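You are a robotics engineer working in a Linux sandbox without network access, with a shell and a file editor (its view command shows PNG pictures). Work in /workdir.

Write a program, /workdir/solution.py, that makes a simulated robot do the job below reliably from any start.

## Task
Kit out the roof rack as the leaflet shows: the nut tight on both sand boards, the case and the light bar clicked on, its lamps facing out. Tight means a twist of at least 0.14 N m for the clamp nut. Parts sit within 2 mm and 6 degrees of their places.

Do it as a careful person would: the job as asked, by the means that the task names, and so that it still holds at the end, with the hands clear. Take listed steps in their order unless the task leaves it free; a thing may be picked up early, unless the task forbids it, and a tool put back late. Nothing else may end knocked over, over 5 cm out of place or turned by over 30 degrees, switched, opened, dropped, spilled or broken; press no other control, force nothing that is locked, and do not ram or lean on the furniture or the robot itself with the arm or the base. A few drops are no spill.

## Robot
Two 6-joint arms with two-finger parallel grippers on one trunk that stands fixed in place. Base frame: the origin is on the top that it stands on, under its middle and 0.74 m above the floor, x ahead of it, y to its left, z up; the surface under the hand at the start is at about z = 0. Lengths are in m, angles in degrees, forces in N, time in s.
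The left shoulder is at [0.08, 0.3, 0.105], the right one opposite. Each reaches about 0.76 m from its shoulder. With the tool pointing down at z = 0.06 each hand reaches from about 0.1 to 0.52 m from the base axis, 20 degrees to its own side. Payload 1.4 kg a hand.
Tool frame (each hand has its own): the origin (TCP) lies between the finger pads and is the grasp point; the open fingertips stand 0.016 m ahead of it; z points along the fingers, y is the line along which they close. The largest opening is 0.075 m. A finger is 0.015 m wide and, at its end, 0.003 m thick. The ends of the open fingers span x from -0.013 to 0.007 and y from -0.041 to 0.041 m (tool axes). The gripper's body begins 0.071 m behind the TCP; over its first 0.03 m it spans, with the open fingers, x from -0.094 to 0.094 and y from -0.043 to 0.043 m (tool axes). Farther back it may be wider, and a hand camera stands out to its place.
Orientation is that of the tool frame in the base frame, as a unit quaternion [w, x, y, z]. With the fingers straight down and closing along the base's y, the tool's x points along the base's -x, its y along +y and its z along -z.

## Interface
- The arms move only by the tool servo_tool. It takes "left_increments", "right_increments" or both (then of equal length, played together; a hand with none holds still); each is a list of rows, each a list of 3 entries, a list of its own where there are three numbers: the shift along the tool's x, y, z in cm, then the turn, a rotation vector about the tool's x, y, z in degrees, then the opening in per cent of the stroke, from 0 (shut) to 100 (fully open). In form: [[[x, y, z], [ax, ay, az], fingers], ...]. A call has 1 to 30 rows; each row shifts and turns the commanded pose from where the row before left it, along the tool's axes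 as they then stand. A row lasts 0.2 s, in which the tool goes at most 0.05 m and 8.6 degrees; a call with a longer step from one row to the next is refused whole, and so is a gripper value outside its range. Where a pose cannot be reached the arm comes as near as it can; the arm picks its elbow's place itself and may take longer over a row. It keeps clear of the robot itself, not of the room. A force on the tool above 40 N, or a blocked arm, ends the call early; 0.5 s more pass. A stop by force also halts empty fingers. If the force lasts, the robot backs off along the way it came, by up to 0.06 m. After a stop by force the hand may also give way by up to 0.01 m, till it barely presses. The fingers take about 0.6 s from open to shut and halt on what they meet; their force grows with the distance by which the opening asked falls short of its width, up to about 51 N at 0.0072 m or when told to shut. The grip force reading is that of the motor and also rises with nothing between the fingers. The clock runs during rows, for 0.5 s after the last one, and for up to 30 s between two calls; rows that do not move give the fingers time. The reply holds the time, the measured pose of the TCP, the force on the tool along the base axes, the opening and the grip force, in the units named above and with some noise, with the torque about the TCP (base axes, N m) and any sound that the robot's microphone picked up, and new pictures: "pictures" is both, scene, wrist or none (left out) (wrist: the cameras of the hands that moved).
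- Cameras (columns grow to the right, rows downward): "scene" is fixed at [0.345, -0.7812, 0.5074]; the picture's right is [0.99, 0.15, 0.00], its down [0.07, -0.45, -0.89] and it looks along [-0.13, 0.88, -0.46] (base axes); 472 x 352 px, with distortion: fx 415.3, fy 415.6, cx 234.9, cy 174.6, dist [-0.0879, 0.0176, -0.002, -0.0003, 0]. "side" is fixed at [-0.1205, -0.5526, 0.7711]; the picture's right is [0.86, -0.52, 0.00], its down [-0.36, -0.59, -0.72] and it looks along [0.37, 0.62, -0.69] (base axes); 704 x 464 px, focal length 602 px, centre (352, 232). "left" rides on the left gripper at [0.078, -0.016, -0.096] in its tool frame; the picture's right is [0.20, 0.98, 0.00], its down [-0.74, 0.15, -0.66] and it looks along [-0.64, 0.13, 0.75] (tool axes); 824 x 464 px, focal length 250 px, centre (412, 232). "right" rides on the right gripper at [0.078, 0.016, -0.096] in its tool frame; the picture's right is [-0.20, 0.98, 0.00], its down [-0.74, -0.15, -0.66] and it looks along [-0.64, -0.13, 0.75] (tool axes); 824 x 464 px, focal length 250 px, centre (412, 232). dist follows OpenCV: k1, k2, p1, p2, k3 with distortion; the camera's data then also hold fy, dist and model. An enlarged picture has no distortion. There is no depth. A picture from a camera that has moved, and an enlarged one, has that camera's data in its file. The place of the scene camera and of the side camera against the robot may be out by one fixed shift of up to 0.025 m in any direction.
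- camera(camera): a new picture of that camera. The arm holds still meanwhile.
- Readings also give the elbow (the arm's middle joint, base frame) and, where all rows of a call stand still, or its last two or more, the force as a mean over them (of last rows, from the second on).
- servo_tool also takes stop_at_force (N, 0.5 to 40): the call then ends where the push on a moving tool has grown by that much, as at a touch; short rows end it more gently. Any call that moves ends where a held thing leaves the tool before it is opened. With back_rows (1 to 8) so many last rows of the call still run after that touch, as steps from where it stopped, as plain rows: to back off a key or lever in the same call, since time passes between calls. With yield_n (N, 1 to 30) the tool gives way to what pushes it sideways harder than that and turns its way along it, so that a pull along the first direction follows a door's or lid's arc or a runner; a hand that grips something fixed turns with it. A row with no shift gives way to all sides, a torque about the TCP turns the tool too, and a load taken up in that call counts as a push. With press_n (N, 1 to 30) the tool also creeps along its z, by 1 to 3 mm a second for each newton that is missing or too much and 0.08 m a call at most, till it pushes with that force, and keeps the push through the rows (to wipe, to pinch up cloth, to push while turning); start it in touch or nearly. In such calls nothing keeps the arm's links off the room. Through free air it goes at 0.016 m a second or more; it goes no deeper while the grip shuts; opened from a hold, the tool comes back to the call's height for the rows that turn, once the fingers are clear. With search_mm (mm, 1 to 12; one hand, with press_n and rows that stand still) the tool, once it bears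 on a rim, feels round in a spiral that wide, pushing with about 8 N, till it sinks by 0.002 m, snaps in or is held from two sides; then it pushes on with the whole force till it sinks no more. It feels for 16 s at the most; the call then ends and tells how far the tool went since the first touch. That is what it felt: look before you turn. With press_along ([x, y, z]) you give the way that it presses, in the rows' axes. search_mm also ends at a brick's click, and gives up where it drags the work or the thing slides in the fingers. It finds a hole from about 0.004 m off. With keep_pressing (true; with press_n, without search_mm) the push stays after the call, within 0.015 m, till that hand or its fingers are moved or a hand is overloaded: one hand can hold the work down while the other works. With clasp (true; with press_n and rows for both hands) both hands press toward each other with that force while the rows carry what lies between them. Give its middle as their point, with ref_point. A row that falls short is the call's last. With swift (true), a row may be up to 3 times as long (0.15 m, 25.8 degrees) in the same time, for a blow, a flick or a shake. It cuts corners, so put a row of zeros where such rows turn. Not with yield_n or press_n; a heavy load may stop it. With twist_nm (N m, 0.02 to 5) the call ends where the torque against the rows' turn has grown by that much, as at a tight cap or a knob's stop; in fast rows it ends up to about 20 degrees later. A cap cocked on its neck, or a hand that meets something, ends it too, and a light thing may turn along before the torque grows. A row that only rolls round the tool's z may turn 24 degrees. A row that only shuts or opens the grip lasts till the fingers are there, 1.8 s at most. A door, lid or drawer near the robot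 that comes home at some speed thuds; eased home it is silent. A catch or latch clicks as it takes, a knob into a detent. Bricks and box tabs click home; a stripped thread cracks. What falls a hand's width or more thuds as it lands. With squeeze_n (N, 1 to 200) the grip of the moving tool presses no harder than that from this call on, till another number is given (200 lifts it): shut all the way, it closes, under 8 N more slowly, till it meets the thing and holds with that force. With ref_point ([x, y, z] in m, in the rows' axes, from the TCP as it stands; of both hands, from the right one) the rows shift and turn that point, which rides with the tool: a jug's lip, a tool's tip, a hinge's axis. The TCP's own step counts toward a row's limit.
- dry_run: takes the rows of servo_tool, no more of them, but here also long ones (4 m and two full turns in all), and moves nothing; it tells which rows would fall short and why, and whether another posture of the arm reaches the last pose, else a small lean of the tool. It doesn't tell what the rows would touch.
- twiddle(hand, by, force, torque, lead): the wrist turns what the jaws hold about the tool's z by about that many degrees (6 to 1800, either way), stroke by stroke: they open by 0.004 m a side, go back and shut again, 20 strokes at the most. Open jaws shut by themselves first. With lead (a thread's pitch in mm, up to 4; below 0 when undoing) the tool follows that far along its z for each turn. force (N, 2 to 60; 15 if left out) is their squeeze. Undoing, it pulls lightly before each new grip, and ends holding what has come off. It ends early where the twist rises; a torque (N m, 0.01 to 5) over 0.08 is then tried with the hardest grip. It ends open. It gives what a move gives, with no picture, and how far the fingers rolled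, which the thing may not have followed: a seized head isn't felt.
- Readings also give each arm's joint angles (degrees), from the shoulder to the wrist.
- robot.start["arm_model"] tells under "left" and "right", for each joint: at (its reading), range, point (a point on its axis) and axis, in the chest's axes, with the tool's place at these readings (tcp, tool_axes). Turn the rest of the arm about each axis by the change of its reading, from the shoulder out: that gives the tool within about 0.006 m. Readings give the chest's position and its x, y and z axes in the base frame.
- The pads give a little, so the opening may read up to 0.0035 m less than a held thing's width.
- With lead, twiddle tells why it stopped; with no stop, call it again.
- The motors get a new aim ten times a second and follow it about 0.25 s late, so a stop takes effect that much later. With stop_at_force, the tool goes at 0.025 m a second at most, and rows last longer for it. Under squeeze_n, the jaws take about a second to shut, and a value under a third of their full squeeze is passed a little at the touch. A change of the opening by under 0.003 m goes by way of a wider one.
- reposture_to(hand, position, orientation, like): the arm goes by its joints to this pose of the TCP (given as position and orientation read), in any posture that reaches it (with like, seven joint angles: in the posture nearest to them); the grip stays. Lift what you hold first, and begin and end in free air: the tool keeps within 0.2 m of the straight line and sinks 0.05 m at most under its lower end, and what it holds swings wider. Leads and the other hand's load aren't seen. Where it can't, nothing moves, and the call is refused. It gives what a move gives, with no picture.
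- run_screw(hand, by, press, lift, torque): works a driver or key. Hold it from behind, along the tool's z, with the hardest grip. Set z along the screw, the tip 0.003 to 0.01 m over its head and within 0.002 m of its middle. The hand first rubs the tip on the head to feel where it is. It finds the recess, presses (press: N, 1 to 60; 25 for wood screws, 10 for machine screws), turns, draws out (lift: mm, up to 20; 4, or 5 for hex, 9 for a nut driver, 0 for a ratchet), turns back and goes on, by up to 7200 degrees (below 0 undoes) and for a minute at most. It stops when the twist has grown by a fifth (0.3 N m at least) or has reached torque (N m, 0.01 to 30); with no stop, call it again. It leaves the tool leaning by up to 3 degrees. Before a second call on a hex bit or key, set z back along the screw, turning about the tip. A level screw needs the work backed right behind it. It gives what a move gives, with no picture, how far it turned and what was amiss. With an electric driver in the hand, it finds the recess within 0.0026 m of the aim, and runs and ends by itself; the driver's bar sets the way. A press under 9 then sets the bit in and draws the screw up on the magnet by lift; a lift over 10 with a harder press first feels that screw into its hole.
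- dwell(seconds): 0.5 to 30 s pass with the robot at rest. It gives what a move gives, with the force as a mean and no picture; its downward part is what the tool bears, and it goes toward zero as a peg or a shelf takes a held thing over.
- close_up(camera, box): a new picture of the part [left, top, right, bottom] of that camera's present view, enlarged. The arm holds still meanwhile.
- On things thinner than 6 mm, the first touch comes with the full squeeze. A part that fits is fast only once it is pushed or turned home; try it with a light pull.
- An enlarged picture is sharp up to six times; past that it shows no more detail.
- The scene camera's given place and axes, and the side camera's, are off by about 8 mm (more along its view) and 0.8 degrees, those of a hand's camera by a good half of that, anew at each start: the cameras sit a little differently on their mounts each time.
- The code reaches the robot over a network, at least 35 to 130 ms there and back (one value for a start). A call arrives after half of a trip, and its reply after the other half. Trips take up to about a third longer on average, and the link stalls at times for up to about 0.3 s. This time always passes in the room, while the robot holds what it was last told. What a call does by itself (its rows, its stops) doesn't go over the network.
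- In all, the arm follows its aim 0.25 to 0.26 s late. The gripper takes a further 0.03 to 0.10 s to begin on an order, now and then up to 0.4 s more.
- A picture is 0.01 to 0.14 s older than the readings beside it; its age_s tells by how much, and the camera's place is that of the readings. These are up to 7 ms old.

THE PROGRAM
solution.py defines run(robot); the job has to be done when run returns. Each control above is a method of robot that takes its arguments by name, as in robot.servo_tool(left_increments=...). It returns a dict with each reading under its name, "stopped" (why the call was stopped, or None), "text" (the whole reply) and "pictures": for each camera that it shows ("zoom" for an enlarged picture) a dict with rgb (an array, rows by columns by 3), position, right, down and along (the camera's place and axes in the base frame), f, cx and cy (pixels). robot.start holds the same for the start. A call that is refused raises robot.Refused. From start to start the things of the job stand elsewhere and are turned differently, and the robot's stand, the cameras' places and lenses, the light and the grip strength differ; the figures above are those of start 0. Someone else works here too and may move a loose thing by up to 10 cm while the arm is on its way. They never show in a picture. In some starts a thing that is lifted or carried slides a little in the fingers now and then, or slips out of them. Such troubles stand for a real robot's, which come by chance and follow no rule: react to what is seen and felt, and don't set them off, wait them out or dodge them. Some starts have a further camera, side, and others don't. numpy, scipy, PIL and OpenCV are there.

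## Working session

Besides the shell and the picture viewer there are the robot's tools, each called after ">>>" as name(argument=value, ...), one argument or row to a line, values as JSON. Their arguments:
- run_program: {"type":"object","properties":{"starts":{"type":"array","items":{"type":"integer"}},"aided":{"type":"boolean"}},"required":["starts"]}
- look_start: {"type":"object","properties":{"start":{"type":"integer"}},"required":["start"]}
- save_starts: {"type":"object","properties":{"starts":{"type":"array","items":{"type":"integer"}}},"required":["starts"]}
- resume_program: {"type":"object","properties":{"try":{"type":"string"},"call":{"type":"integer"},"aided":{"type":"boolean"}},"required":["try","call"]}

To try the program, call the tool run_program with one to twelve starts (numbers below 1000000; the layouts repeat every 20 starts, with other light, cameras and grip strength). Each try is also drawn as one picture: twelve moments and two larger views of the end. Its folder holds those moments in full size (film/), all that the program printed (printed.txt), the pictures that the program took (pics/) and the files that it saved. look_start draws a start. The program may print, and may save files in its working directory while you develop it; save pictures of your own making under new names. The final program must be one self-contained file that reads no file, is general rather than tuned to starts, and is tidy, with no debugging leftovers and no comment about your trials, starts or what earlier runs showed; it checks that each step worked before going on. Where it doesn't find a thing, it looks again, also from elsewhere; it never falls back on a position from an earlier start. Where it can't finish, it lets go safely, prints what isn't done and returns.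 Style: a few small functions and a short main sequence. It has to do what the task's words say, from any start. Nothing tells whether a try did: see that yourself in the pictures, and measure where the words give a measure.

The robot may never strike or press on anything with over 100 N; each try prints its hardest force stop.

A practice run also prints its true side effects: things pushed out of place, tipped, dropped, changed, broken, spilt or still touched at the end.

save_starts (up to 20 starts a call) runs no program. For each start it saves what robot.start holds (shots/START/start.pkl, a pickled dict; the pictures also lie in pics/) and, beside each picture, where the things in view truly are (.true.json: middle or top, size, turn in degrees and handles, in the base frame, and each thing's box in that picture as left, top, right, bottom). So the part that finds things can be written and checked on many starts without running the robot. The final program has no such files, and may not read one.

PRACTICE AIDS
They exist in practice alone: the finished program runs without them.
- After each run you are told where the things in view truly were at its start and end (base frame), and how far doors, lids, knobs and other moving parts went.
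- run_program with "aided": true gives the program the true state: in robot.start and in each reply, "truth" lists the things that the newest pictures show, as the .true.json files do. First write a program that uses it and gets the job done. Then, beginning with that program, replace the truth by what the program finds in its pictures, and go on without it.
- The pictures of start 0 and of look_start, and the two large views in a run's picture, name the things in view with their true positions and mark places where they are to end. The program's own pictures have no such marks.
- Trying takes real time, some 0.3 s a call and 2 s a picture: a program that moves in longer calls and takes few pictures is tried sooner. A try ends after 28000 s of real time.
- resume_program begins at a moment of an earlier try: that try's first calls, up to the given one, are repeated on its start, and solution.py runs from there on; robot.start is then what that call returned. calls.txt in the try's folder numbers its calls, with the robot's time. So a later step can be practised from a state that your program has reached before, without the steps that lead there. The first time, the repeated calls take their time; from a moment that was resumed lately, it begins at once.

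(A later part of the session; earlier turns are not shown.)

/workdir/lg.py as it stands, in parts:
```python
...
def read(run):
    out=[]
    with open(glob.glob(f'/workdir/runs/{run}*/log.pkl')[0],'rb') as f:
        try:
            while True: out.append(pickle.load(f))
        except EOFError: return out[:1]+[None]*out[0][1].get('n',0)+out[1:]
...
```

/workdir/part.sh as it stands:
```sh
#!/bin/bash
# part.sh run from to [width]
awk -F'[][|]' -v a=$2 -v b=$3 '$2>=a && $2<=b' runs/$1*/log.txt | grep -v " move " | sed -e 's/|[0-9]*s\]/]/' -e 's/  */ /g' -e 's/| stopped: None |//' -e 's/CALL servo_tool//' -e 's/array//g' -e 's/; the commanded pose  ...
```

```bash
cd /workdir; cat src/g_job.py; cat src/z_dev.py
```

```text
# ----------------------------------------------------------------- looking

SURVEY = ((-15, 250, 75), (15, 280, 75), (45, 250, 75), (75, 200, 75), (45, 250, 0), (45, 250, -100),
          (15, 280, -75), (-15, 250, 0), (-15, 280, -75), (-35, 220, -110))
SWINGS = 0, 7, -7, 14


def sweep(scene, swing):
    """Pictures of the whole table from both hands."""
    shots = []
    for arm in scene.arms:
        for bearing, radius, roll in SURVEY:
            travel(scene, arm, arm.polar(bearing + swing, radius, 205, roll, 15))
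            shots.append(arm.shoot())
    return shots


def survey(scene):
    """Finds the rack, the leaflets and the parts, and learns the joints' offsets from the rack."""
    shots = []
    for swing in SWINGS:
        shots += sweep(scene, swing)
        scene.find_rack(shots)
        if scene.rack is not None:
            break
    else:
        raise Trouble("the rack was not found")
    scene.find_leaflets(shots)
    nearer = []
    for arm, roll in product(scene.arms, (-70, 0, 70)):
        T = outlook(scene, arm, scene.rack @ upright(30, -20, DECK), 130, (roll, roll / 2))
        if T is not None:
            travel(scene, arm, T)
            nearer.append(arm.shoot())
    scene.find_rack(nearer)
    scene.leaflets = []
    scene.find_leaflets(shots)
    scene.spot(shots + nearer, scene.parts)


def around(shape, T, margin):
    return apply(T, list(product(*(shape.bounds + [[-margin], [margin]]).T)))


def measure(scene, arm, part, spread, turns=(0,)):
    """Fits a part, in any of the turns, in an enlarged picture; tells whether it is there."""
    view = arm.shoot(around(part.shape, part.pose, 2 * spread + 3)).view(scene.things(part.shape), spread < 4)
    guesses = [part.pose @ upright(0, 0, 0, turn) for turn in turns]
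    fit = match(view, part.shape, guesses, (spread, spread, min(spread, 4), 1.5, 1.5, 1.5 * spread), restarts=60)
    if fit.share > .7:
        part.pose = fit.pose
    return fit.share > .7


def inspect(scene, part):
    """Looks at a part from near by and from aslant, to learn where it stands and which way it faces."""
    for arm in scene.arms_near(part.pose):
        aslant = (yaw_of(part.pose) + 45 - arm.bearing(part.pose)) * arm.inward
        rolls = sorted(range(-105, 106, 15), key=lambda roll: abs(wrap(roll - aslant, 90)) + abs(roll) / 8)
        if (T := outlook(scene, arm, raised(part.pose, part.size[2]), 65, rolls)) is not None:
            break
    else:
        return False
    travel(scene, arm, T)
    expected = part.pose
    scene.spot([arm.shoot()], [part])
    if part.pose is None:
        part.pose = expected
    part.pose = upright(*part.pose[:3, 3], yaw_of(part.pose))
    return measure(scene, arm, part, 4, part.doubts)


def find(scene, part):
    part.mistaken = []
    for swing in SWINGS[1:]:
        if part.pose is not None:
            if inspect(scene, part):
                return
            part.mistaken.append(part.pose)
        scene.spot(sweep(scene, swing), [other for other in scene.parts if other is part or other.pose is None])
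    if part.pose is None or not inspect(scene, part):
        raise Trouble(f"the {part.name} was not found")


def look_at_load(arm):
    """Measures how the held part sits in the fingers, where it may have slid; tells whether it is seen."""
    shape = arm.held.part.shape
    view = arm.shoot(around(shape, arm.tool @ arm.held.pose, 6)).view(lenient=True)
    fit = match(view, shape, [arm.tool @ arm.held.pose], (4, .7, 4, 1.5, 8, 1.5), arm.tool, restarts=120)
    if fit.share > .65:
        arm.held = arm.held._replace(pose=inv(arm.tool) @ fit.pose)
    return fit.share > .65


def look_at_place(scene, arm, place):
    """Where a place on the rack lies, as this hand sees it from here."""
    near = scene.rack @ place
    load = [(arm.held.part.shape, arm.tool @ arm.held.pose)] if arm.held else []
    for size in (170, 400):
        view = arm.shoot(apply(near, rect(size, size, 0))).view(scene.things(RACK) + load)
        fit = match(view, RACK, [scene.rack], (4, 4, 3, 1.2, 1.2, 1.5), upright(*near[:3, 3]), restarts=30)
        if fit.share > .72:
            return fit.pose @ place
    raise Trouble("the rack is not seen")


def look_at_both(scene, arm, place):
    if not look_at_load(arm):
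        raise Trouble(f"the {arm.held.part.name} is not seen in the fingers")
    return look_at_place(scene, arm, place)


# ---------------------------------------------------------------- handling

STROKE_ROLL = 108


def off(T, goal):
    """How far a pose is from a goal: sideways, in height, and in its turn."""
    miss = twist(inv(goal) @ T)
    return np.array([np.hypot(*miss[:2]), abs(miss[2]), np.linalg.norm(miss[3:])])


def pick(scene, part, plan):
    arm = plan.arm
    arm.opening = opening = widest(scene.things(part.shape), part.pose @ plan.grasp, plan.width)
    travel(scene, arm, backed(part.pose @ plan.grasp, part.over + 8))
    for spread in (6, 2, 2):
        if not measure(scene, arm, part, spread):
            raise Trouble(f"the {part.name} is no longer there")
        aim = backed(upright(*part.pose[:3, 3], yaw_of(part.pose)) @ plan.grasp, part.over)
        if (off(arm.tool, aim) < (1.5, 3, 2)).all():
            break
        arm.settle(aim, 1.2)
    arm.move(arm.line(backed(aim, -part.over)), 2, arm.solve(backed(aim, (inv(arm.tool) @ aim)[2, 3]), 0))
    arm.squeeze(part.squeeze)
    if abs(arm.width - plan.width) > 4.5:
        arm.grip(opening)
        arm.withdraw(backed(arm.tool, part.over + 8))
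        raise Trouble(f"the fingers missed the {part.name}")
    arm.held, part.pose = Held(part, inv(plan.grasp), arm.width, part.pose), None
    arm.move(arm.line(backed(arm.tool, part.over + 8)), 3)
    look_at_load(arm)


def let_go(scene, arm):
    """Eases the push, opens the fingers as far as there is room, and takes the hand up."""
    arm.press(1, 4)
    held, arm.held = arm.held, None
    held.part.pose = arm.tool @ held.pose
    arm.grip(widest(scene.things(held.part.shape), arm.tool, arm.width))
    arm.withdraw(raised(arm.tool, held.part.over + 12))


def set_aside(scene, arm, goal):
    travel(scene, arm, raised(goal @ inv(arm.held.pose), 25))
    look_at_load(arm)
    arm.settle(raised(goal @ inv(arm.held.pose), 7), 2)
    arm.press(3, 10)
    let_go(scene, arm)


def align(scene, arm, place):
    """Brings the held part just above the mount of a place."""
    for _ in range(4):
        above = look_at_both(scene, arm, place) @ upright(0, 0, arm.held.part.entry + 4)
        before = off(arm.tool @ arm.held.pose, above)
        if (before > (.9, 3, 1.5)).any():
            arm.settle(above @ inv(arm.held.pose), .8)
        if (before < (3, 6, 3)).all() and (off(arm.tool @ arm.held.pose, above) < (1, 4, 1.5)).all():
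            break


def seat(scene, arm, place):
    """Lowers the held part onto its mount; where it misses, lifts it and aims against the miss."""
    part, aim = arm.held.part, place
    travel(scene, arm, raised(scene.rack @ place @ inv(arm.held.pose), part.entry + 14))
    for _ in range(6):
        align(scene, arm, aim)
        clicked = False
        for force in (5, 10, 16):
            clicked |= arm.press(force, 12)
            x, y, z = (inv(look_at_both(scene, arm, place)) @ arm.tool @ arm.held.pose)[:3, 3]
            if z - part.thread < 3.5 and (clicked or not part.clicks):
                return
            if np.hypot(x, y) > 1.6:
                break
        aim = aim @ upright(*np.clip((-x / 2, -y / 2), -1, 1))
        arm.press(1, 4)
        arm.withdraw(raised(arm.tool, part.entry + 16 - z))
    raise Trouble(f"the {part.name} does not go onto its mount")


def tighten(scene, nut):
    """Runs the nut down in strokes of the wrist, until it stays at the foot of the stud and resists or slips."""
    arm, firm, low = scene.arms_near(nut.pose)[0], 0, 0
    hand = upright(0, 0, nut.grips[0][2] + TIP, arm.bearing(nut.pose) + STROKE_ROLL - yaw_of(nut.pose)) @ DOWN
    arm.opening = 55
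    travel(scene, arm, raised(nut.pose @ hand, 22))
    foot = look_at_place(scene, arm, nut.place)[2, 3]
    for _ in range(30):
        if not measure(scene, arm, nut, 2):
            raise Trouble("the clamp nut is not on its stud")
        nut.pose = upright(*nut.pose[:3, 3], yaw_of(nut.pose))
        arm.settle(nut.pose @ hand, 1.5)
        arm.squeeze(48)
        stopped = arm.servo([np.r_[0, 0, 0, 0, 0, 2 * STROKE_ROLL / 15]] * 15, press_n=3, twist_nm=.35)
        low = low + 1 if nut.pose[2, 3] < foot + 1.5 else 0
        firm = firm + 1 if low and (stopped or arm.reply[arm.side + "_torque"][2] > .22) else 0
        arm.grip(55)
        arm.withdraw(raised(arm.tool, 26))
        if firm == 3 or low == 8:
            return
        arm.move([arm.solve(raised(nut.pose @ hand, 26))])
    raise Trouble("the clamp nut does not get tight")


def check(scene, arm, part, place):
    goal = part.pose = look_at_place(scene, arm, place)
    if not measure(scene, arm, part, 2) or (off(part.pose, goal) > (2.5, 2.5, 6)).any():
        raise Trouble(f"the {part.name} does not sit in its place")
    part.pose, part.done = scene.rack @ place, True


def mount(scene, part):
    """Takes a part to its place, or to a bare spot from which it can be taken there."""
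    find(scene, part)
    place = min(part.places, key=lambda place: off(part.pose, scene.rack @ place).sum())
    if not (part.thread and (off(part.pose, scene.rack @ place) < (5, part.thread + 3, 20)).all()):
        plan = plan_move(scene, part, [scene.rack @ place for place in part.places])
        if plan.arm is None:
            raise Trouble(f"the {part.name} is out of reach")
        pick(scene, part, plan)
        if plan.goal[2, 3] < DECK / 2:
            return set_aside(scene, plan.arm, plan.goal)
        arm, place = plan.arm, inv(scene.rack) @ plan.goal
        seat(scene, arm, place)
        let_go(scene, arm)
    if part.thread:
        tighten(scene, part)
        arm = scene.arms_near(part.pose)[0]
    check(scene, arm, part, place)


def put_back(scene):
    """Frees the hands: a load goes back to where it was taken from, or else down where it is."""
    for arm in scene.arms:
        if arm.held and not attempt(set_aside, scene, arm, arm.held.origin) and arm.held:
            arm.press(3, 30)
            let_go(scene, arm)


def attempt(step, scene, *arguments):
    try:
        step(scene, *arguments)
        return True
    except (Trouble, scene.arms[0].robot.Refused) as trouble:
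        print(trouble)
        return False


def run(robot):
    scene = Scene([Arm(robot, "right"), Arm(robot, "left")])
    if any(attempt(survey, scene) for _ in range(2)):
        for part in scene.parts:
            for _ in range(10):
                if not part.done and not attempt(mount, scene, part):
                    attempt(put_back, scene)
            if not part.done:
                break
    for arm in scene.arms:
        attempt(cross, scene, arm, arm.polar(*PARK))
    undone = [part.name for part in scene.parts if not part.done]
    print("Not done: " + ", ".join(undone) if undone else "The rack is kitted out.")


# ======================= development only =======================
import pickle as _pickle, time as _time, traceback as _tb, os as _os, json as _json
np.set_printoptions(precision=1, suppress=True, linewidth=220)
_CFG = {}
_DEV = dict(n=0, k=0, t0=_time.time(), view=None)


def _log(*a):
    with open('log.txt', 'a') as f:
        print(f"[{_DEV['n']}|{_time.time() - _DEV['t0']:.0f}s]", *a, file=f)


def _pack(r):
    r = dict(r)
    r['pictures'] = {k: {**p, 'rgb': cv2.imencode('.png', p['rgb'])[1]} for k, p in r.get('pictures', {}).items()}
    return r


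def _unpack(r):
    r = dict(r)
    r['pictures'] = {k: {**p, 'rgb': cv2.imdecode(p['rgb'], 1)} for k, p in r.get('pictures', {}).items()}
    return r


def _read(path):
    out = []
    with open(path, 'rb') as f:
        try:
            while True: out.append(_pickle.load(f))
        except EOFError: return out


class _Done(BaseException): pass


class _Robot:
    def __init__(s, robot, replay=()):
        s.real, s.replay, s.f = robot, list(replay), open('log.pkl', 'wb')
        s.Refused = robot.Refused if robot else RuntimeError
        s.start = _unpack(s.replay.pop(0)[2]) if s.replay else robot.start
        _pickle.dump(('start', {'n': _DEV['n']}, _pack(s.start)), s.f)

    def __getattr__(s, name):
        def call(**kw):
            _DEV['n'] += 1
            if s.replay:
                nm, _, r = s.replay.pop(0)
                if nm != name: raise RuntimeError(f'replay diverged at {_DEV["n"]}: {nm} vs {name}')
                r = _unpack(r)
            elif s.real is None: raise _Done()
            else: r = getattr(s.real, name)(**kw)
            _pickle.dump((name, kw, _pack(r)), s.f); s.f.flush()
            _DEV['reply'] = r
            extra = {k: v for k, v in kw.items() if 'increments' not in k and k not in ('camera', 'box', 'press_along')}
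            if extra or r.get('stopped') or 'heard' in r['text'] or 'reach' in r['text']:
                keep = [l for l in r['text'].split('\n') if not l.startswith(('left_', 'right_', 'chest', 'time:')) and 'joints allow' not in l]
                _log('   CALL', name, extra, 't', r.get('time'), [(r[h + '_position'], r[h + '_wrist_force'], r[h + '_torque'][2], r[h + '_joint angles'][-1]) for h in ('left', 'right') if h + '_increments' in kw and name != 'dry_run'], '| stopped:', r.get('stopped'), '|', ' / '.join(keep)[:700])
            return r
        return call


def _overlay(view, shape, T, tag):
    im = np.ascontiguousarray((255 * (view.rgb / 255.) ** .7).astype(np.uint8))
    l = Outline(view, shape, T)
    if len(l.point):
        o, suit = l.crossings(2); ok = ((np.abs(o) < 1.2) & (suit > .15)).any(1)
        for p, good in zip(l.pixel, ok):
            cv2.circle(im, tuple(int(round(c)) for c in p * 16), 20, (0, 255, 0) if good else (255, 0, 255), -1, cv2.LINE_AA, 4)
    cv2.putText(im, f"{_DEV['n']} {tag}", (5, 22), 0, .7, (255, 255, 0), 2)
    cv2.imwrite(f"ov_{_DEV['n']:04d}_{tag}.jpg", im[..., ::-1])


def _trace(name, show):
    inner = globals()[name]
    def outer(*a, **k):
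        try: r = inner(*a, **k)
        except Trouble as e:
            _log('  !', name, e); raise
        show(r, *a, **k)
        return r
    globals()[name] = outer


def _keep(r, view, shape, *a, **k):
    _DEV['last'] = (view, shape, r)


def _fit(tag):
    v, shape, f = _DEV['last']; _overlay(v, shape, f.pose, tag)
    return f'{tag} share {f.share:.2f} n {f.support:.0f}'


def _brief(T): return None if T is None else twist(T)


_trace('refine', _keep); _trace('match', _keep)
_trace('measure', lambda r, sc, arm, part, *a: _log('  ', _fit('measure'), _brief(_DEV['last'][2].pose), r))
_trace('look_at_load', lambda r, arm: _log('  ', _fit('load'), 'tool in part', twist(inv(arm.held.pose) @ DOWN), 'w', round(arm.width, 1)))
_trace('look_at_place', lambda r, sc, arm, place: _log('  ', _fit('rack'), twist(inv(sc.rack @ place) @ r), *(['LOAD AT', twist(inv(r) @ arm.tool @ arm.held.pose)] if arm.held else [])))
_trace('off', lambda r, T, goal: _log('     off', twist(inv(goal) @ T)))
_trace('plan_move', lambda p, sc, part, goals: _log('PLAN', part.name, _brief(part.pose), round(p.score, 1), p.arm and (p.arm.side, twist(p.grasp @ DOWN), _brief(p.goal))))
_trace('survey', lambda r, sc: _log('SURVEY rack', _brief(sc.rack), 'sightings', [sum(s[0] is a for s in sc.sightings) for a in sc.arms], [a.offsets for a in sc.arms], [twist(T)[[0, 1, 5]] for T in sc.leaflets], *[f'\n     {p.name} {_brief(p.pose)}' for p in sc.parts]))
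for _n in ('find', 'put_back', 'let_go', 'travel', 'pick', 'seat', 'check', 'set_aside', 'inspect', 'tighten'):
    _trace(_n, lambda r, *a, _n=_n: _n in ('travel', 'let_go', 'find') or _log(' =', _n, r if r is not None else ''))
_settle, _move = Arm.settle, Arm.move


def _dev_move(arm, stations, stride=8, start=None):
    _move(arm, stations, stride, start)
    if stride < 5:
        aim = arm.pose_at(stations[-1])
        _log('       move', stride, 'miss', (arm.tool - aim)[:3, 3])


Arm.move = _dev_move
_run, _mount = run, mount


def mount(scene, part):
    state = dict(scene={k: v for k, v in vars(scene).items() if k not in ('arms', 'parts', 'sightings')},
                 sightings=[(a.side, j, T) for a, j, T in scene.sightings],
                 arms=[{k: getattr(a, k) for k in ('offsets', 'joints', 'width', 'opening', 'mount')} for a in scene.arms],
                 parts=[{k: getattr(p, k) for k in ('pose', 'done', 'mistaken')} for p in scene.parts])
    _pickle.dump(state, open(f"snap_{_DEV['n']}.pkl", 'wb'))
    _log('#### MOUNT', part.name)
    return _mount(scene, part)


def _restore(scene):
    state = _pickle.load(open(f"{_CFG['run']}/snap_{_CFG['snap']}.pkl", 'rb'))
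    vars(scene).update(state['scene'])
    scene.sightings = [([a for a in scene.arms if a.side == h][0], j, T) for h, j, T in state['sightings']]
    for o, d in zip(scene.arms + scene.parts, state['arms'] + state['parts']): vars(o).update(d)


def run(robot):
    replay = []
    if 'run' in _CFG:
        L = _read(_CFG['run'] + '/log.pkl'); first = L[0][1].get('n', 0); n = _DEV['n'] = _CFG.get('snap', 0)
        replay = L[:1] + L[1 + n - first:1 + _CFG.get('upto', n) - first]
        if n: globals()['survey'] = _restore
    try: _run(_Robot(robot, replay))
    except _Done: pass
    except Exception:
        _log(_tb.format_exc()); print(_tb.format_exc()[-600:])
    _log('END', _DEV.get('reply', {}).get('time'))
```

```bash
cd /workdir; cat bench.py lg.py replay.py; ls runs | tail -20; ./part.sh 023_start64 360 440 190
```

```text
from devs import *
import lg
def unpack(r):
    r=dict(r);r['pictures']={k:{**p,'rgb':cv2.imdecode(p['rgb'],1)} for k,p in r.get('pictures',{}).items()};return r
class Bench:
    def __init__(s,run,snap):
        s.L=lg.read(run);d=glob.glob(f'/workdir/runs/{run}*')[0]
        class R: start=unpack(s.L[0][2])
        s.scene=Scene([Arm(R,'right'),Arm(R,'left')]);s.restore(f'{d}/snap_{snap}.pkl')
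    def restore(s,f):
        st=pickle.load(open(f,'rb'));vars(s.scene).update(st['scene'])
        for o,d in zip(s.scene.arms+s.scene.parts,st['arms']+st['parts']): vars(o).update(d)
    def shot(s,n):
        e=s.L[n];arm=[a for a in s.scene.arms if a.side==e[1]['camera']][0]
        k=n
        while k>0 and not (s.L[k] and s.L[k][0]=='servo_tool' and arm.side+'_increments' in s.L[k][1]): k-=1
        arm.take(s.L[k][2]);return arm.shot(list(unpack(e[2])['pictures'].values())[0])
def calib(make,par,free,obs,reaches=(6,6,4,3,2,2),prior=None,sig=3.):
    """obs: dict(views=[...],T,prior,spread,frame)"""
    par=dict(par);p0=dict(par);n=len(free)
    for reach in reaches:
        sh=make(par);D=[]
        for k in free:
            for e in (1e-4,-1e-4):
                s2=make({**par,k:par[k]+e})
                if s2.rows.shape==sh.rows.shape: break
            D.append((s2.rows-sh.rows)/e)
        D=np.array(D);H=np.eye(n)/sig**2;b=np.array([(p0[k]-par[k]) for k in free])/sig**2;tot=[];back=[];shares=[]
        for k,(v,s) in (prior or {}).items(): i=free.index(k);H[i,i]+=1/s**2;b[i]+=(v-par[k])/s**2
        for o in obs:
            Js=[];ms=[];ws=[];fr=o.get('frame',o['prior'])
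            for v in o['views']:
                l=Outline(v,sh,o['T'])
                if not len(l.point): continue
                R=int(round(reach*max(1,v.f/500)));off,suit=l.crossings(R);j=(suit*np.exp(-.5*(off/(R*.6))**2)).argmax(1);e=np.arange(len(j));m=off[e,j]
                Jp=((D[:,l.index,:3]*(l.out@o['T'][:3,:3])[None]).sum(2)+D[:,l.index,15])*l.gain
                Js.append(np.c_[Jp.T,l.slopes(fr)]);ms.append(m);ws.append(l.weight*suit[e,j]/(1+(m/(R*.5))**2)**2);shares.append(l.weight@((np.abs(m)<1.2)&(suit[e,j]>.15))/l.weight.sum())
            J=np.vstack(Js);m=np.concatenate(ms);w=np.concatenate(ws);A=J.T*w@J;c=J.T@(w*m)
            F=np.diag(1/np.square(o['spread']));A[n:,n:]+=F;c[n:]-=F@twist(inv(fr)@o['T']@inv(o['prior'])@fr)
            I=np.linalg.inv(A[n:,n:]);S=A[:n,n:]@I;H+=A[:n,:n]-S@A[n:,:n];b+=c[:n]-S@c[n:];tot.append(np.sqrt(w@m**2/w.sum()));back.append((o,I,c[n:],A[n:,:n],fr))
        d=np.linalg.solve(H,b)
        for k,x in zip(free,d): par[k]+=x
        for o,I,c,B,fr in back: e=I@(c-B@d);o['T']=fr@pose(e[:3],e[3:])@inv(fr)@o['T']
    sd=np.sqrt(np.diag(np.linalg.inv(H)))
    print('rms',np.round(np.mean(tot),3),'share',np.round(np.mean(shares),3),' '.join(f'{k}={par[k]:.2f}({s:.2f})' for k,s in zip(free,sd)))
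    return par
def hits(shape,obs):
    seen=np.zeros(len(shape.rows));good=seen.copy()
    for o in obs:
        for v in o['views']:
            l=Outline(v,shape,o['T'])
            if len(l.point):
                off,suit=l.crossings(2);seen[l.index]+=1;good[l.index]+=((np.abs(off)<1.2)&(suit>.15)).any(1)
    return seen,good
import pickle,cv2,numpy as np,sys,glob
def read(run):
    out=[]
    with open(glob.glob(f'/workdir/runs/{run}*/log.pkl')[0],'rb') as f:
        try:
            while True: out.append(pickle.load(f))
        except EOFError: return out[:1]+[None]*out[0][1].get('n',0)+out[1:]
def pic(e): return cv2.imdecode(list(e[2]['pictures'].values())[0]['rgb'],1)
if __name__=='__main__':
    # lg.py run cols width n n n ... : montage of overlays or raw pictures
    from dev import sheet
    L=read(sys.argv[1]);ims=[]
    for a in sys.argv[4:]:
        n=int(a.rstrip('r'));f=[] if a.endswith('r') else glob.glob(f'/workdir/runs/{sys.argv[1]}*/ov_{n:04d}_*')
        im=cv2.imread(f[-1])[...,::-1] if f else np.uint8(255*(pic(L[n])/255.)**.7)
        im=np.ascontiguousarray(im)
        if not f: cv2.putText(im,str(n),(5,22),0,.7,(255,255,0),2)
        ims.append(im)
    sheet(ims,int(sys.argv[2]),'/workdir/pics/a.png',int(sys.argv[3]))
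"""replay.py run snap upto [python to run with the globals at the end]: replays a logged try offline in /tmp/replay"""
import sys,os,glob,shutil
out=os.environ.get('OUT','/tmp/replay');shutil.rmtree(out,ignore_errors=True);os.makedirs(out);os.chdir(out);g={}
for f in sorted(glob.glob('/workdir/src/*.py')): exec(compile(open(f).read(),os.path.basename(f),'exec'),g)
g['_CFG'].update(run=glob.glob(f'/workdir/runs/{sys.argv[1]}*')[0],snap=int(sys.argv[2]),upto=int(sys.argv[3]))
init=g['Scene'].__init__
def keep(s,a): init(s,a);g['scene']=s
g['Scene'].__init__=keep
g['run'](None)
if len(sys.argv)>4: exec(open(sys.argv[4]).read(),g)
013_start40
014_start40
015_start40
016_start40
017_start40
018_start40
019_start40
020_start0
021_start41
021_start42
021_start48
022_start42
023_start61
023_start62
023_start63
023_start64
023_start65
023_start66
023_start67
023_start69
[362]  {'press_n': 3} t 716.2 [([0.3324, -0.3027, 0.0359], [0.4, 1.0, 3.7], 0.0, 62.6)]  
[363]  {'press_n': 1} t 717.6 [([0.3324, -0.3025, 0.0359], [-0.4, -0.4, 2.9], 0.0, 62.6)]  
[365] = set_aside 
[365] #### MOUNT cool box
[368] measure share 0.96 n 141 [ 337.5 -297.2 0.1 -0.2 1.5 179.9] True
[368] = inspect True
[368] off [-281.8 37.6 -29.9 0.7 0.9 88.8]
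[368] off [281.8 -37.6 -29.9 0.9 -0.7 -91.2]
[368] PLAN cool box [ 337.5 -297.2 0.1 -0.2 1.5 179.9] 22.8 ('right', ([ 2.2, -0. , 32.3, 18.8, -0. , 179. ]), ([369.4, -14.7, 30. , 0. , 0. , -88.9]))
[370] measure share 0.91 n 105 [ 338.5 -297.7 -0.8 -0.7 0.9 179.8] True
[370] off [ 0.9 3.4 -11.1 0.7 -0.8 -1.1]
[373] measure share 0.98 n 95 [ 338.6 -297.6 -0.9 0.7 0.2 -179.9] True
[373] off [-0.8 -0.1 -0. 0.2 -0.1 -0.1]
[375]  {'squeeze_n': 14} t 741.1 [([0.3256, -0.3001, 0.0288], [0.4, 0.2, 0.7], -0.02, 1.8)]  
[377] load share 0.83 n 71 tool in part [ 2.4 0. 31.8 17.1 -1.4 178.4] w 32.6
[377] = pick 
[379] load share 0.91 n 77 tool in part [ 1.6 0.3 31. 17.5 -1.1 178.5] w 32.6
[380] rack share 0.96 n 388 [-1.7 -1.3 -0.8 0.1 0.5 0.1] LOAD AT [ 6.6 5. 26. 0.5 -1.6 -1. ]
[380] off [ 6.6 5. 12. 0.5 -1.6 -1. ]
[384] load share 0.91 n 71 tool in part [ -1.4 0.5 26.9 15.1 -0.4 179. ] w 32.6
[385] rack share 0.97 n 352 [-0.1 -0.5 -1.1 0.1 0.4 -0.1] LOAD AT [ 1. -0.4 18.9 0.1 1.7 -0.1]
[385] off [ 1. -0.4 4.9 0.1 1.7 -0.1]
[388] off [-0.7 -0.1 0.8 0.1 0.1 -0. ]
[389]  {'press_n': 5} t 764.6 [([0.3668, -0.0275, 0.0676], [3.6, 3.6, 7.4], 0.03, -44.5)]  
[390] load share 0.95 n 80 tool in part [ 1.4 0.2 30.9 13.1 -1.9 179.2] w 32.6
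[391] rack share 0.97 n 351 [-0.2 -0.6 -1.4 0.1 0.4 -0.1] LOAD AT [-2.7 0.7 9.3 -0.9 1.2 -0.1]
[392]  {'press_n': 1} t 767.0 [([0.3668, -0.0275, 0.0676], [0.1, 1.1, 4.0], -0.02, -44.5)]  
[394] load share 0.85 n 72 tool in part [ 0.9 0.3 30.2 12.5 -1.5 179.5] w 32.6
[395] rack share 0.98 n 365 [ 0.1 -0.5 -1.1 0.1 0.4 -0.1] LOAD AT [-2.7 0.7 18.9 -0.8 1.4 -0.4]
[395] off [-2.7 0.7 4.9 -0.8 1.4 -0.4]
[401] off [-1.2 -0.7 0.8 0.2 -0.1 -0.1]
[402] load share 0.94 n 80 tool in part [ 1.4 0.2 30.9 13. -2. 179.3] w 32.6
[403] rack share 0.97 n 364 [-0. -0.2 -1. 0.1 0.4 -0.1] LOAD AT [-1.3 -0.5 14.1 -0.1 -0.5 0.2]
[403] off [-1.3 -0.5 0.1 -0.1 -0.5 0.2]
[409] off [ 0.9 -1.3 -2.8 -0.3 -0.4 -0. ]
[410] load share 0.92 n 80 tool in part [ 1.5 0.1 31. 12.9 -2. 179.2] w 32.6
[411] rack share 0.98 n 352 [-0.1 -0.4 -1.2 0.1 0.4 -0.1] LOAD AT [ 1. -0.5 11.1 -0.3 -0.5 0.1]
[411] off [ 1. -0.5 -2.9 -0.3 -0.5 0.1]
[416] off [ 0.7 0.1 0.7 -0. 0.1 -0.1]
[417]  {'press_n': 5} t 809.0 [([0.3656, -0.0304, 0.058], [3.2, 5.0, 6.0], 0.0, -44.4)]  
[418] load share 0.88 n 66 tool in part [ 6.7 0.3 37.8 4.3 -1.4 179.9] w 32.6
[419] rack share 0.96 n 345 [-0. -0.4 -1.5 0.1 0.4 -0.1] LOAD AT [-8.4 -0. -6.2 0.5 6. -0.2]
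[419] = seat 
[420]  {'press_n': 1} t 811.7 [([0.3656, -0.0305, 0.0581], [2.0, 4.1, 4.3], 0.02, -44.4)]  
[423] rack share 0.91 n 351 [ 0.3 -0.2 -1. 0.1 0.3 -0.1]
[424] measure share 0.67 n 51 [365.4 -15.8 31.9 1.7 -1.1 -89. ] False
[424] ! check the cool box does not sit in its place
[424] = put_back 
[424] #### MOUNT cool box
[427] measure share 0.67 n 70 [367.5 -14.8 31.8 2.7 -0.5 -87.9] False
[427] = inspect False
```

```bash
cd /workdir; ./part.sh 023_start67 76 175 190; ls runs/023_start67 | grep -v ov_
```

```text
[76] load share 0.89 n 92 tool in part [ 1.1 0.1 14.9 -2.1 0.6 -179.5] w 31.4
[77] rack share 0.95 n 435 [ 0.7 0.5 0.4 -0.2 0.4 -0.2] LOAD AT [-0.5 0.2 28.3 -0.2 0.3 0.2]
[77] off [-0.5 0.2 1.3 -0.2 0.3 0.2]
[77] off [-0.5 0.2 1.3 -0.2 0.3 0.2]
[78]  {'press_n': 5} t 185.6 [([0.2913, -0.0586, 0.0479], [1.0, 3.3, 6.7], -0.04, -43.8)]  
[79] load share 0.85 n 87 tool in part [ 1.3 0.1 14.7 -3.2 0.3 -179.4] w 31.4
[80] rack share 0.94 n 393 [ 0.7 0.4 0.2 -0.1 0.6 -0.1] LOAD AT [-0.3 0.4 0.4 -0.2 -0.7 0. ]
[80] = seat 
[81]  {'press_n': 1} t 188.3 [([0.2913, -0.0586, 0.048], [0.9, 2.2, 4.7], -0.02, -43.8)]  
[85] rack share 0.90 n 453 [ 0.7 0.4 1.3 -0.2 0.5 -0.1]
[86] measure share 1.00 n 106 [288.7 -66.5 35.9 -0.1 -0.4 -90.4] True
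[86] off [-0.2 0.3 0.6 0.3 -0.9 0.2]
[86] = check 
[86] #### MOUNT second sand board
[90] measure share 0.93 n 145 [202.6 171.5 11.5 0.4 0.8 167.5] True
[90] = inspect True
[90] off [236.7 87.3 -28.5 0.7 0.2 78. ]
[90] off [-236.7 -87.3 -28.5 0.2 -0.7 -102. ]
[90] PLAN second sand board [202.6 171.5 11.5 0.4 0.8 167.5] 21.5 ('left', ([ 2.2, -0. , 17.8, 18.8, -0. , 179. ]), ([288. , -66. , 40. , 0. , 0. , 89.5]))
[92] measure share 0.92 n 105 [202.9 171.2 12.1 1.4 -0. 167.8] True
[92] off [ 0.8 -0.3 -7.5 0.7 0.5 1.1]
[95] measure share 0.90 n 101 [202.7 171.1 12.2 1.4 -0.3 167.8] True
[95] off [-0.5 0.3 -0.1 -0.2 0.1 -0.1]
[97]  {'squeeze_n': 30} t 216.7 [([0.2002, 0.1724, 0.0304], [-1.4, -0.5, 3.6], 0.01, 26.0)]  
[99] load share 0.87 n 80 tool in part [ 1.8 0.1 18. -19.7 0.3 -178.6] w 31.6
[99] = pick 
[100]  {} t 223.1 [([0.2923, -0.0627, 0.0889], [2.9, -3.6, 0.1], 0.01, -33.1)] | stopped: stopped in row 18 (left hand): the held thing left the tool | stopped in row 18 (left hand): the hel
[100] ! travel the second sand board slipped out of the fingers
[100] ! seat the second sand board slipped out of the fingers
[100] = put_back 
[100] #### MOUNT second sand board
[100] = inspect False
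[146] measure share 0.94 n 15 [ 293.2 -215.4 -0.1 -0.1 -0. 179.7] True
[146] = inspect True
[146] off [-149.4 -6.5 -40.1 -0.1 0.1 90.2]
[146] off [149.4 6.5 -40.1 0.1 0.1 -89.8]
[146] PLAN second sand board [ 293.2 -215.4 -0.1 -0.1 -0. 179.7] -inf None
[146] = put_back 
[146] #### MOUNT second sand board
[149] measure share 0.93 n 14 [ 293. -215. -0.3 -0. -0. 179.7] True
[149] = inspect True
[149] off [-149. -6.2 -40.3 -0. 0. 90.2]
[149] off [149. 6.2 -40.3 0. 0. -89.8]
[149] PLAN second sand board [ 293. -215. -0.3 -0. -0. 179.7] -inf None
[149] = put_back 
[149] #### MOUNT second sand board
[152] measure share 0.93 n 14 [ 293.1 -215.1 -0.2 0. 0. 179.7] True
[152] = inspect True
[152] off [-149.1 -6.3 -40.2 0. -0. 90.2]
[152] off [149.1 6.3 -40.2 -0. -0. -89.8]
[152] PLAN second sand board [ 293.1 -215.1 -0.2 0. 0. 179.7] -inf None
[152] = put_back 
[152] #### MOUNT second sand board
[155] measure share 0.93 n 14 [ 293.1 -215. -0.2 -0. -0. 179.9] True
[155] = inspect True
[155] off [-149. -6.4 -40.2 -0. 0. 90.4]
[155] off [149. 6.4 -40.2 0. 0. -89.6]
[155] PLAN second sand board [ 293.1 -215. -0.2 -0. -0. 179.9] -inf None
[155] = put_back 
[155] #### MOUNT second sand board
[158] measure share 0.93 n 14 [ 293. -215. -0.2 0. 0. 179.8] True
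[158] = inspect True
[158] off [-149. -6.3 -40.2 0. -0. 90.2]
[158] off [149. 6.3 -40.2 -0. -0. -89.8]
[158] PLAN second sand board [ 293. -215. -0.2 0. 0. 179.8] -inf None
[158] = put_back 
[158] #### MOUNT second sand board
[161] measure share 0.93 n 14 [ 293.4 -215.5 0. 0.1 0. 179.7] True
[161] = inspect True
[161] off [-149.5 -6.7 -40. 0. -0. 90.2]
[161] off [149.5 6.7 -40. -0. -0. -89.8]
[161] PLAN second sand board [ 293.4 -215.5 0. 0.1 0. 179.7] -inf None
[161] = put_back 
[161] #### MOUNT second sand board
[164] measure share 0.93 n 14 [ 293.6 -215.5 0. 0. 0. 179.7] True
[164] = inspect True
[164] off [-149.5 -6.9 -40. 0. -0. 90.1]
[164] off [149.5 6.9 -40. -0. -0. -89.9]
[164] PLAN second sand board [ 293.6 -215.5 0. 0. 0. 179.7] -inf None
[164] = put_back 
[164] #### MOUNT second sand board
[167] measure share 0.93 n 14 [ 293. -215.1 -0.1 -0. -0. 179.8] True
[167] = inspect True
[167] off [-149.1 -6.2 -40.1 -0. 0. 90.3]
[167] off [149.1 6.2 -40.1 0. 0. -89.7]
[167] PLAN second sand board [ 293. -215.1 -0.1 -0. -0. 179.8] -inf None
[167] = put_back 
[167] #### MOUNT second sand board
[170] measure share 0.93 n 14 [ 293.4 -215.7 0.1 0.1 0. 179.6] True
[170] = inspect True
[170] off [-149.7 -6.7 -39.9 0. -0. 90. ]
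[170] off [149.7 6.7 -39.9 -0. -0. -90. ]
[170] PLAN second sand board [ 293.4 -215.7 0.1 0.1 0. 179.6] -inf None
[170] = put_back 
[172] END 333.6
calls.txt
film
film.png
log.pkl
log.txt
pics
printed.txt
snap_100.pkl
snap_146.pkl
snap_149.pkl
snap_152.pkl
snap_155.pkl
snap_158.pkl
snap_161.pkl
snap_164.pkl
snap_167.pkl
snap_56.pkl
snap_86.pkl
solution.py
```

```bash
cd /workdir; python3 lg.py 023_start64 3 1650 377 384 390 410 418 419 423 424 427; cat runs/023_start67/printed.txt | head -20; python3 - <<E
import lg
L=lg.read('023_start67');print(L[100][2]['text'])
E
```

```text
the second sand board slipped out of the fingers
the second sand board is out of reach
the second sand board is out of reach
the second sand board is out of reach
the second sand board is out of reach
the second sand board is out of reach
the second sand board is out of reach
the second sand board is out of reach
the second sand board is out of reach
the second sand board is out of reach
Not done: second sand board, clamp nut, light bar, cargo case, cool box, green jerry can, red jerry can, extinguisher
time: 223.1
left_position: [0.2923, -0.0627, 0.0889]
left_orientation: [0.067, 0.711, 0.695, -0.083]
left_wrist_force: [2.9, -3.6, 0.1]
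left_torque: [0.06, -0.04, 0.01]
left_width: 0.0113
left_grasp_force: 0.1
left_joint angles: [57.6, 36.0, 0.0, 64.4, 70.1, 82.3, -33.1]
left_elbow: [0.1543, 0.1531, 0.3185]
right_position: [0.2463, -0.5194, 0.1989]
right_orientation: [0.119, 0.382, 0.915, -0.05]
right_wrist_force: [-0.3, 0.8, -0.4]
right_torque: [0.0, 0.01, 0.0]
right_width: 0.0535
right_grasp_force: 0.0
right_joint angles: [-49.7, 1.6, 0.0, 85.2, 78.4, 88.9, -4.2]
right_elbow: [0.0789, -0.3219, 0.3683]
left joints allow a turn about the tool's z of: [80.0, -160.0]
chest position: [-0.0001, -0.0001, 0.1049]
chest axes: [[1.0, 0.0, 0.0], [0.0, 1.0, 0.0], [0.0, 0.0, 1.0]]
stopped in row 18 (left hand): the held thing left the tool; the commanded pose is now the measured one
```

View /workdir/pics/a.png

```text
read_image /workdir/pics/a.png failed: ret.returncode=1, ret.stderr=b'convert: the picture is 4950x2787 pixels; each side may be at most 4096\n'
```

```bash
cd /workdir; python3 lg.py 023_start64 3 600 377 384 390 410 418 419 423 424 427
```

```text
(no output)
```

View /workdir/pics/a.png

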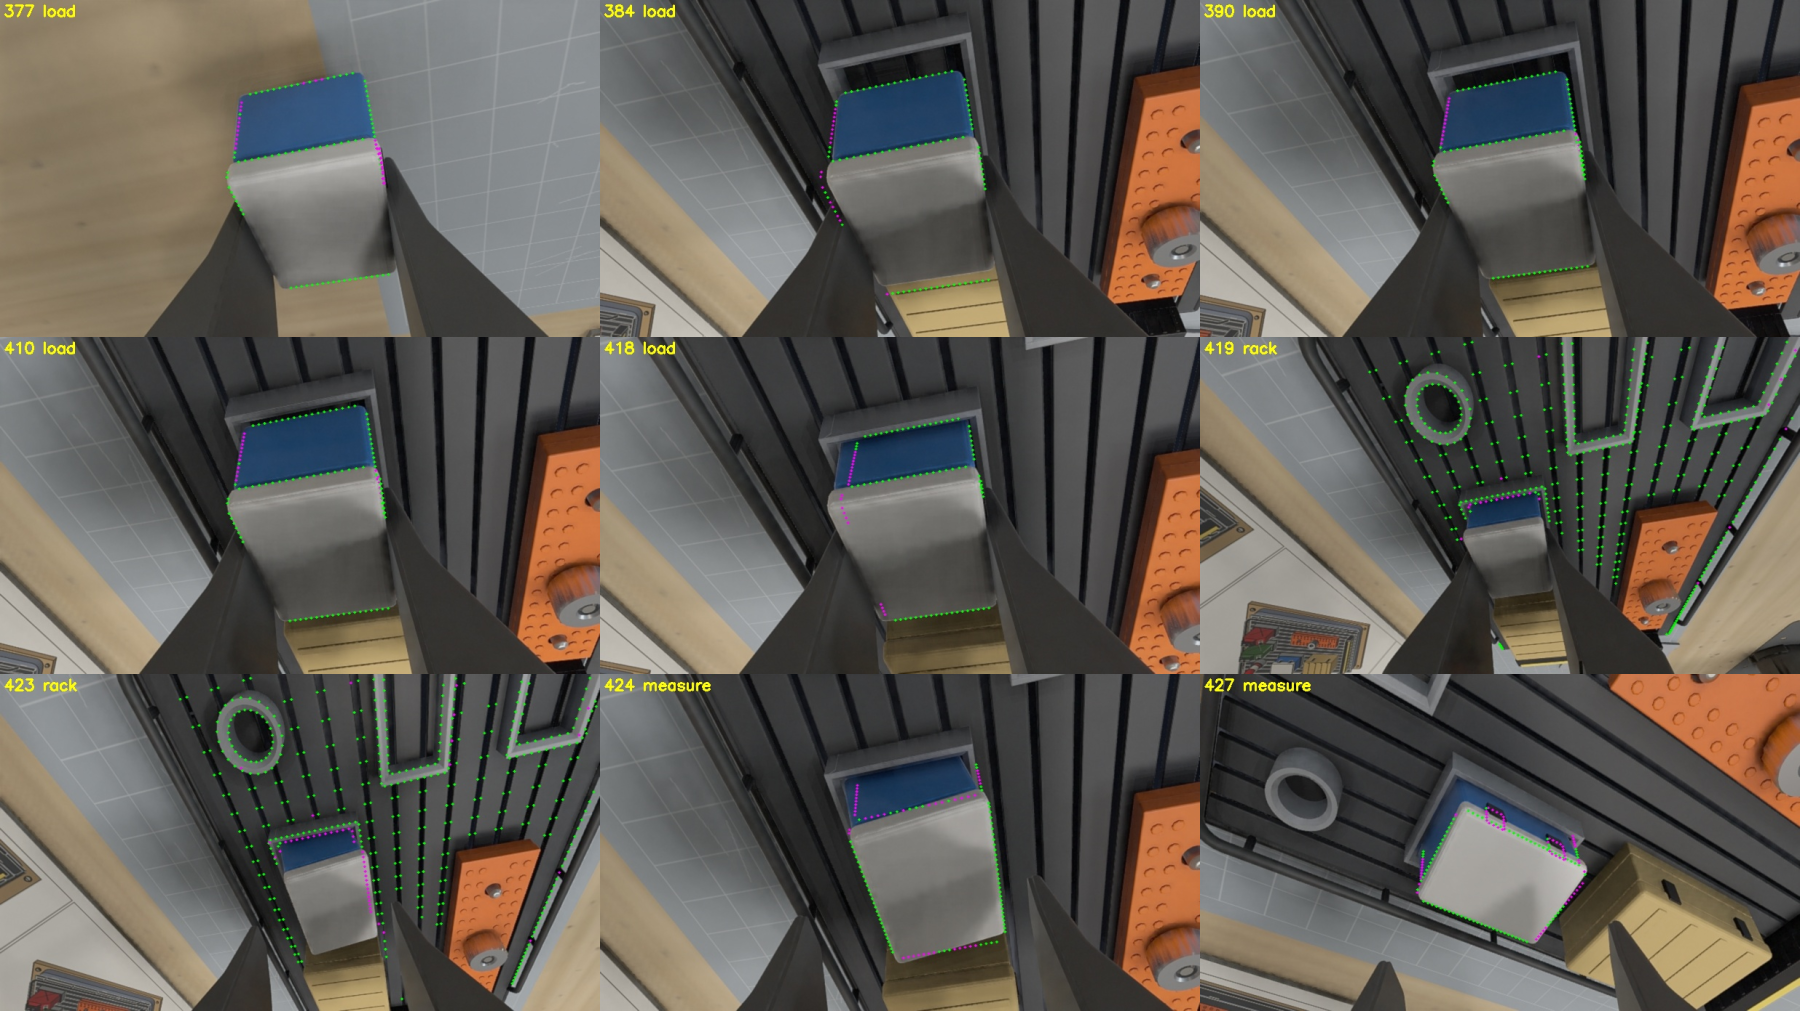

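```bash
cd /workdir; python3 lg.py 023_start64 2 900 418r 424r 427r 419r; python3 - <<E
import lg
L=lg.read('023_start64')
for n in range(416,425):
    r=L[n][2];k=L[n][1]
    print(n,L[n][0],{a:b for a,b in k.items() if 'incr' not in a},r.get('right_position'),r.get('right_orientation'),r.get('right_width'),r.get('right_wrist_force'),[x for x in k.get('right_increments',[])[:1]],len(k.get('right_increments',[])))
E
grep -i "cool" runs/023_start64/printed.txt | head; ls runs/023_start64/film
```

```text
416 servo_tool {} [0.3659, -0.0316, 0.0731] [0.042, -0.689, 0.721, 0.061] 0.0326 [-3.3, -1.1, -0.2] [[[np.float64(-0.18981391868860245), np.float64(0.22096190835694643), np.float64(-0.4638629689319373)], [np.float64(0.29185109283546395), np.float64(0.026653538256641785), np.float64(-0.07993215725134832)], 0.0]] 7
417 servo_tool {'press_n': 5, 'press_along': [np.float64(0.15161631525764305), np.float64(0.022876927744217013), np.float64(0.9881746501123579)]} [0.3656, -0.0304, 0.058] [0.045, -0.689, 0.721, 0.063] 0.0326 [3.2, 5.0, 6.0] [[[np.float64(0.0), np.float64(0.0), np.float64(0.0)], [np.float64(0.0), np.float64(0.0), np.float64(0.0)], 0.0]] 12
418 close_up {'camera': 'right', 'box': [243, 111, 556, 287]} None None None None [] 0
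419 close_up {'camera': 'right', 'box': [101, 0, 695, 334]} None None None None [] 0
420 servo_tool {'press_n': 1, 'press_along': [np.float64(0.15724883357333247), np.float64(0.025379222867650715), np.float64(0.9872328496289314)]} [0.3656, -0.0305, 0.0581] [0.046, -0.689, 0.721, 0.063] 0.0326 [2.0, 4.1, 4.3] [[[np.float64(0.0), np.float64(0.0), np.float64(0.0)], [np.float64(0.0), np.float64(0.0), np.float64(0.0)], 0.0]] 4
421 servo_tool {} [0.3647, -0.0312, 0.0551] [0.044, -0.689, 0.721, 0.063] 0.0549 [0.1, 1.2, 2.3] [[[np.float64(0.0), np.float64(0.0), np.float64(0.0)], [np.float64(0.0), np.float64(0.0), np.float64(0.0)], 72.79999999999998]] 3
422 servo_tool {} [0.3655, -0.031, 0.0846] [0.042, -0.689, 0.721, 0.063] 0.0549 [-0.6, 2.7, -0.7] [[[np.float64(-0.18138914301273795), np.float64(0.03075343246949842), np.float64(-1.1615299584848415)], [np.float64(1.536088136582016e-05), np.float64(-1.689343273868256e-05), np.float64(-4.396963657945263e-06)], 72.79999999999998]] 3
423 close_up {'camera': 'right', 'box': [145, 0, 634, 275]} None None None None [] 0
424 close_up {'camera': 'right', 'box': [253, 86, 549, 253]} None None None None [] 0
the cool box does not sit in its place
the cool box was not found
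the cool box was not found
the cool box was not found
the cool box was not found
the cool box was not found
the cool box was not found
the cool box was not found
the cool box was not found
Not done: cool box, green jerry can, red jerry can, extinguisher
00_0s.png
01_51s.png
02_166s.png
03_263s.png
04_412s.png
05_637s.png
06_1020s.png
07_1289s.png
08_1640s.png
09_2019s.png
10_2492s.png
11_3003s.png
```

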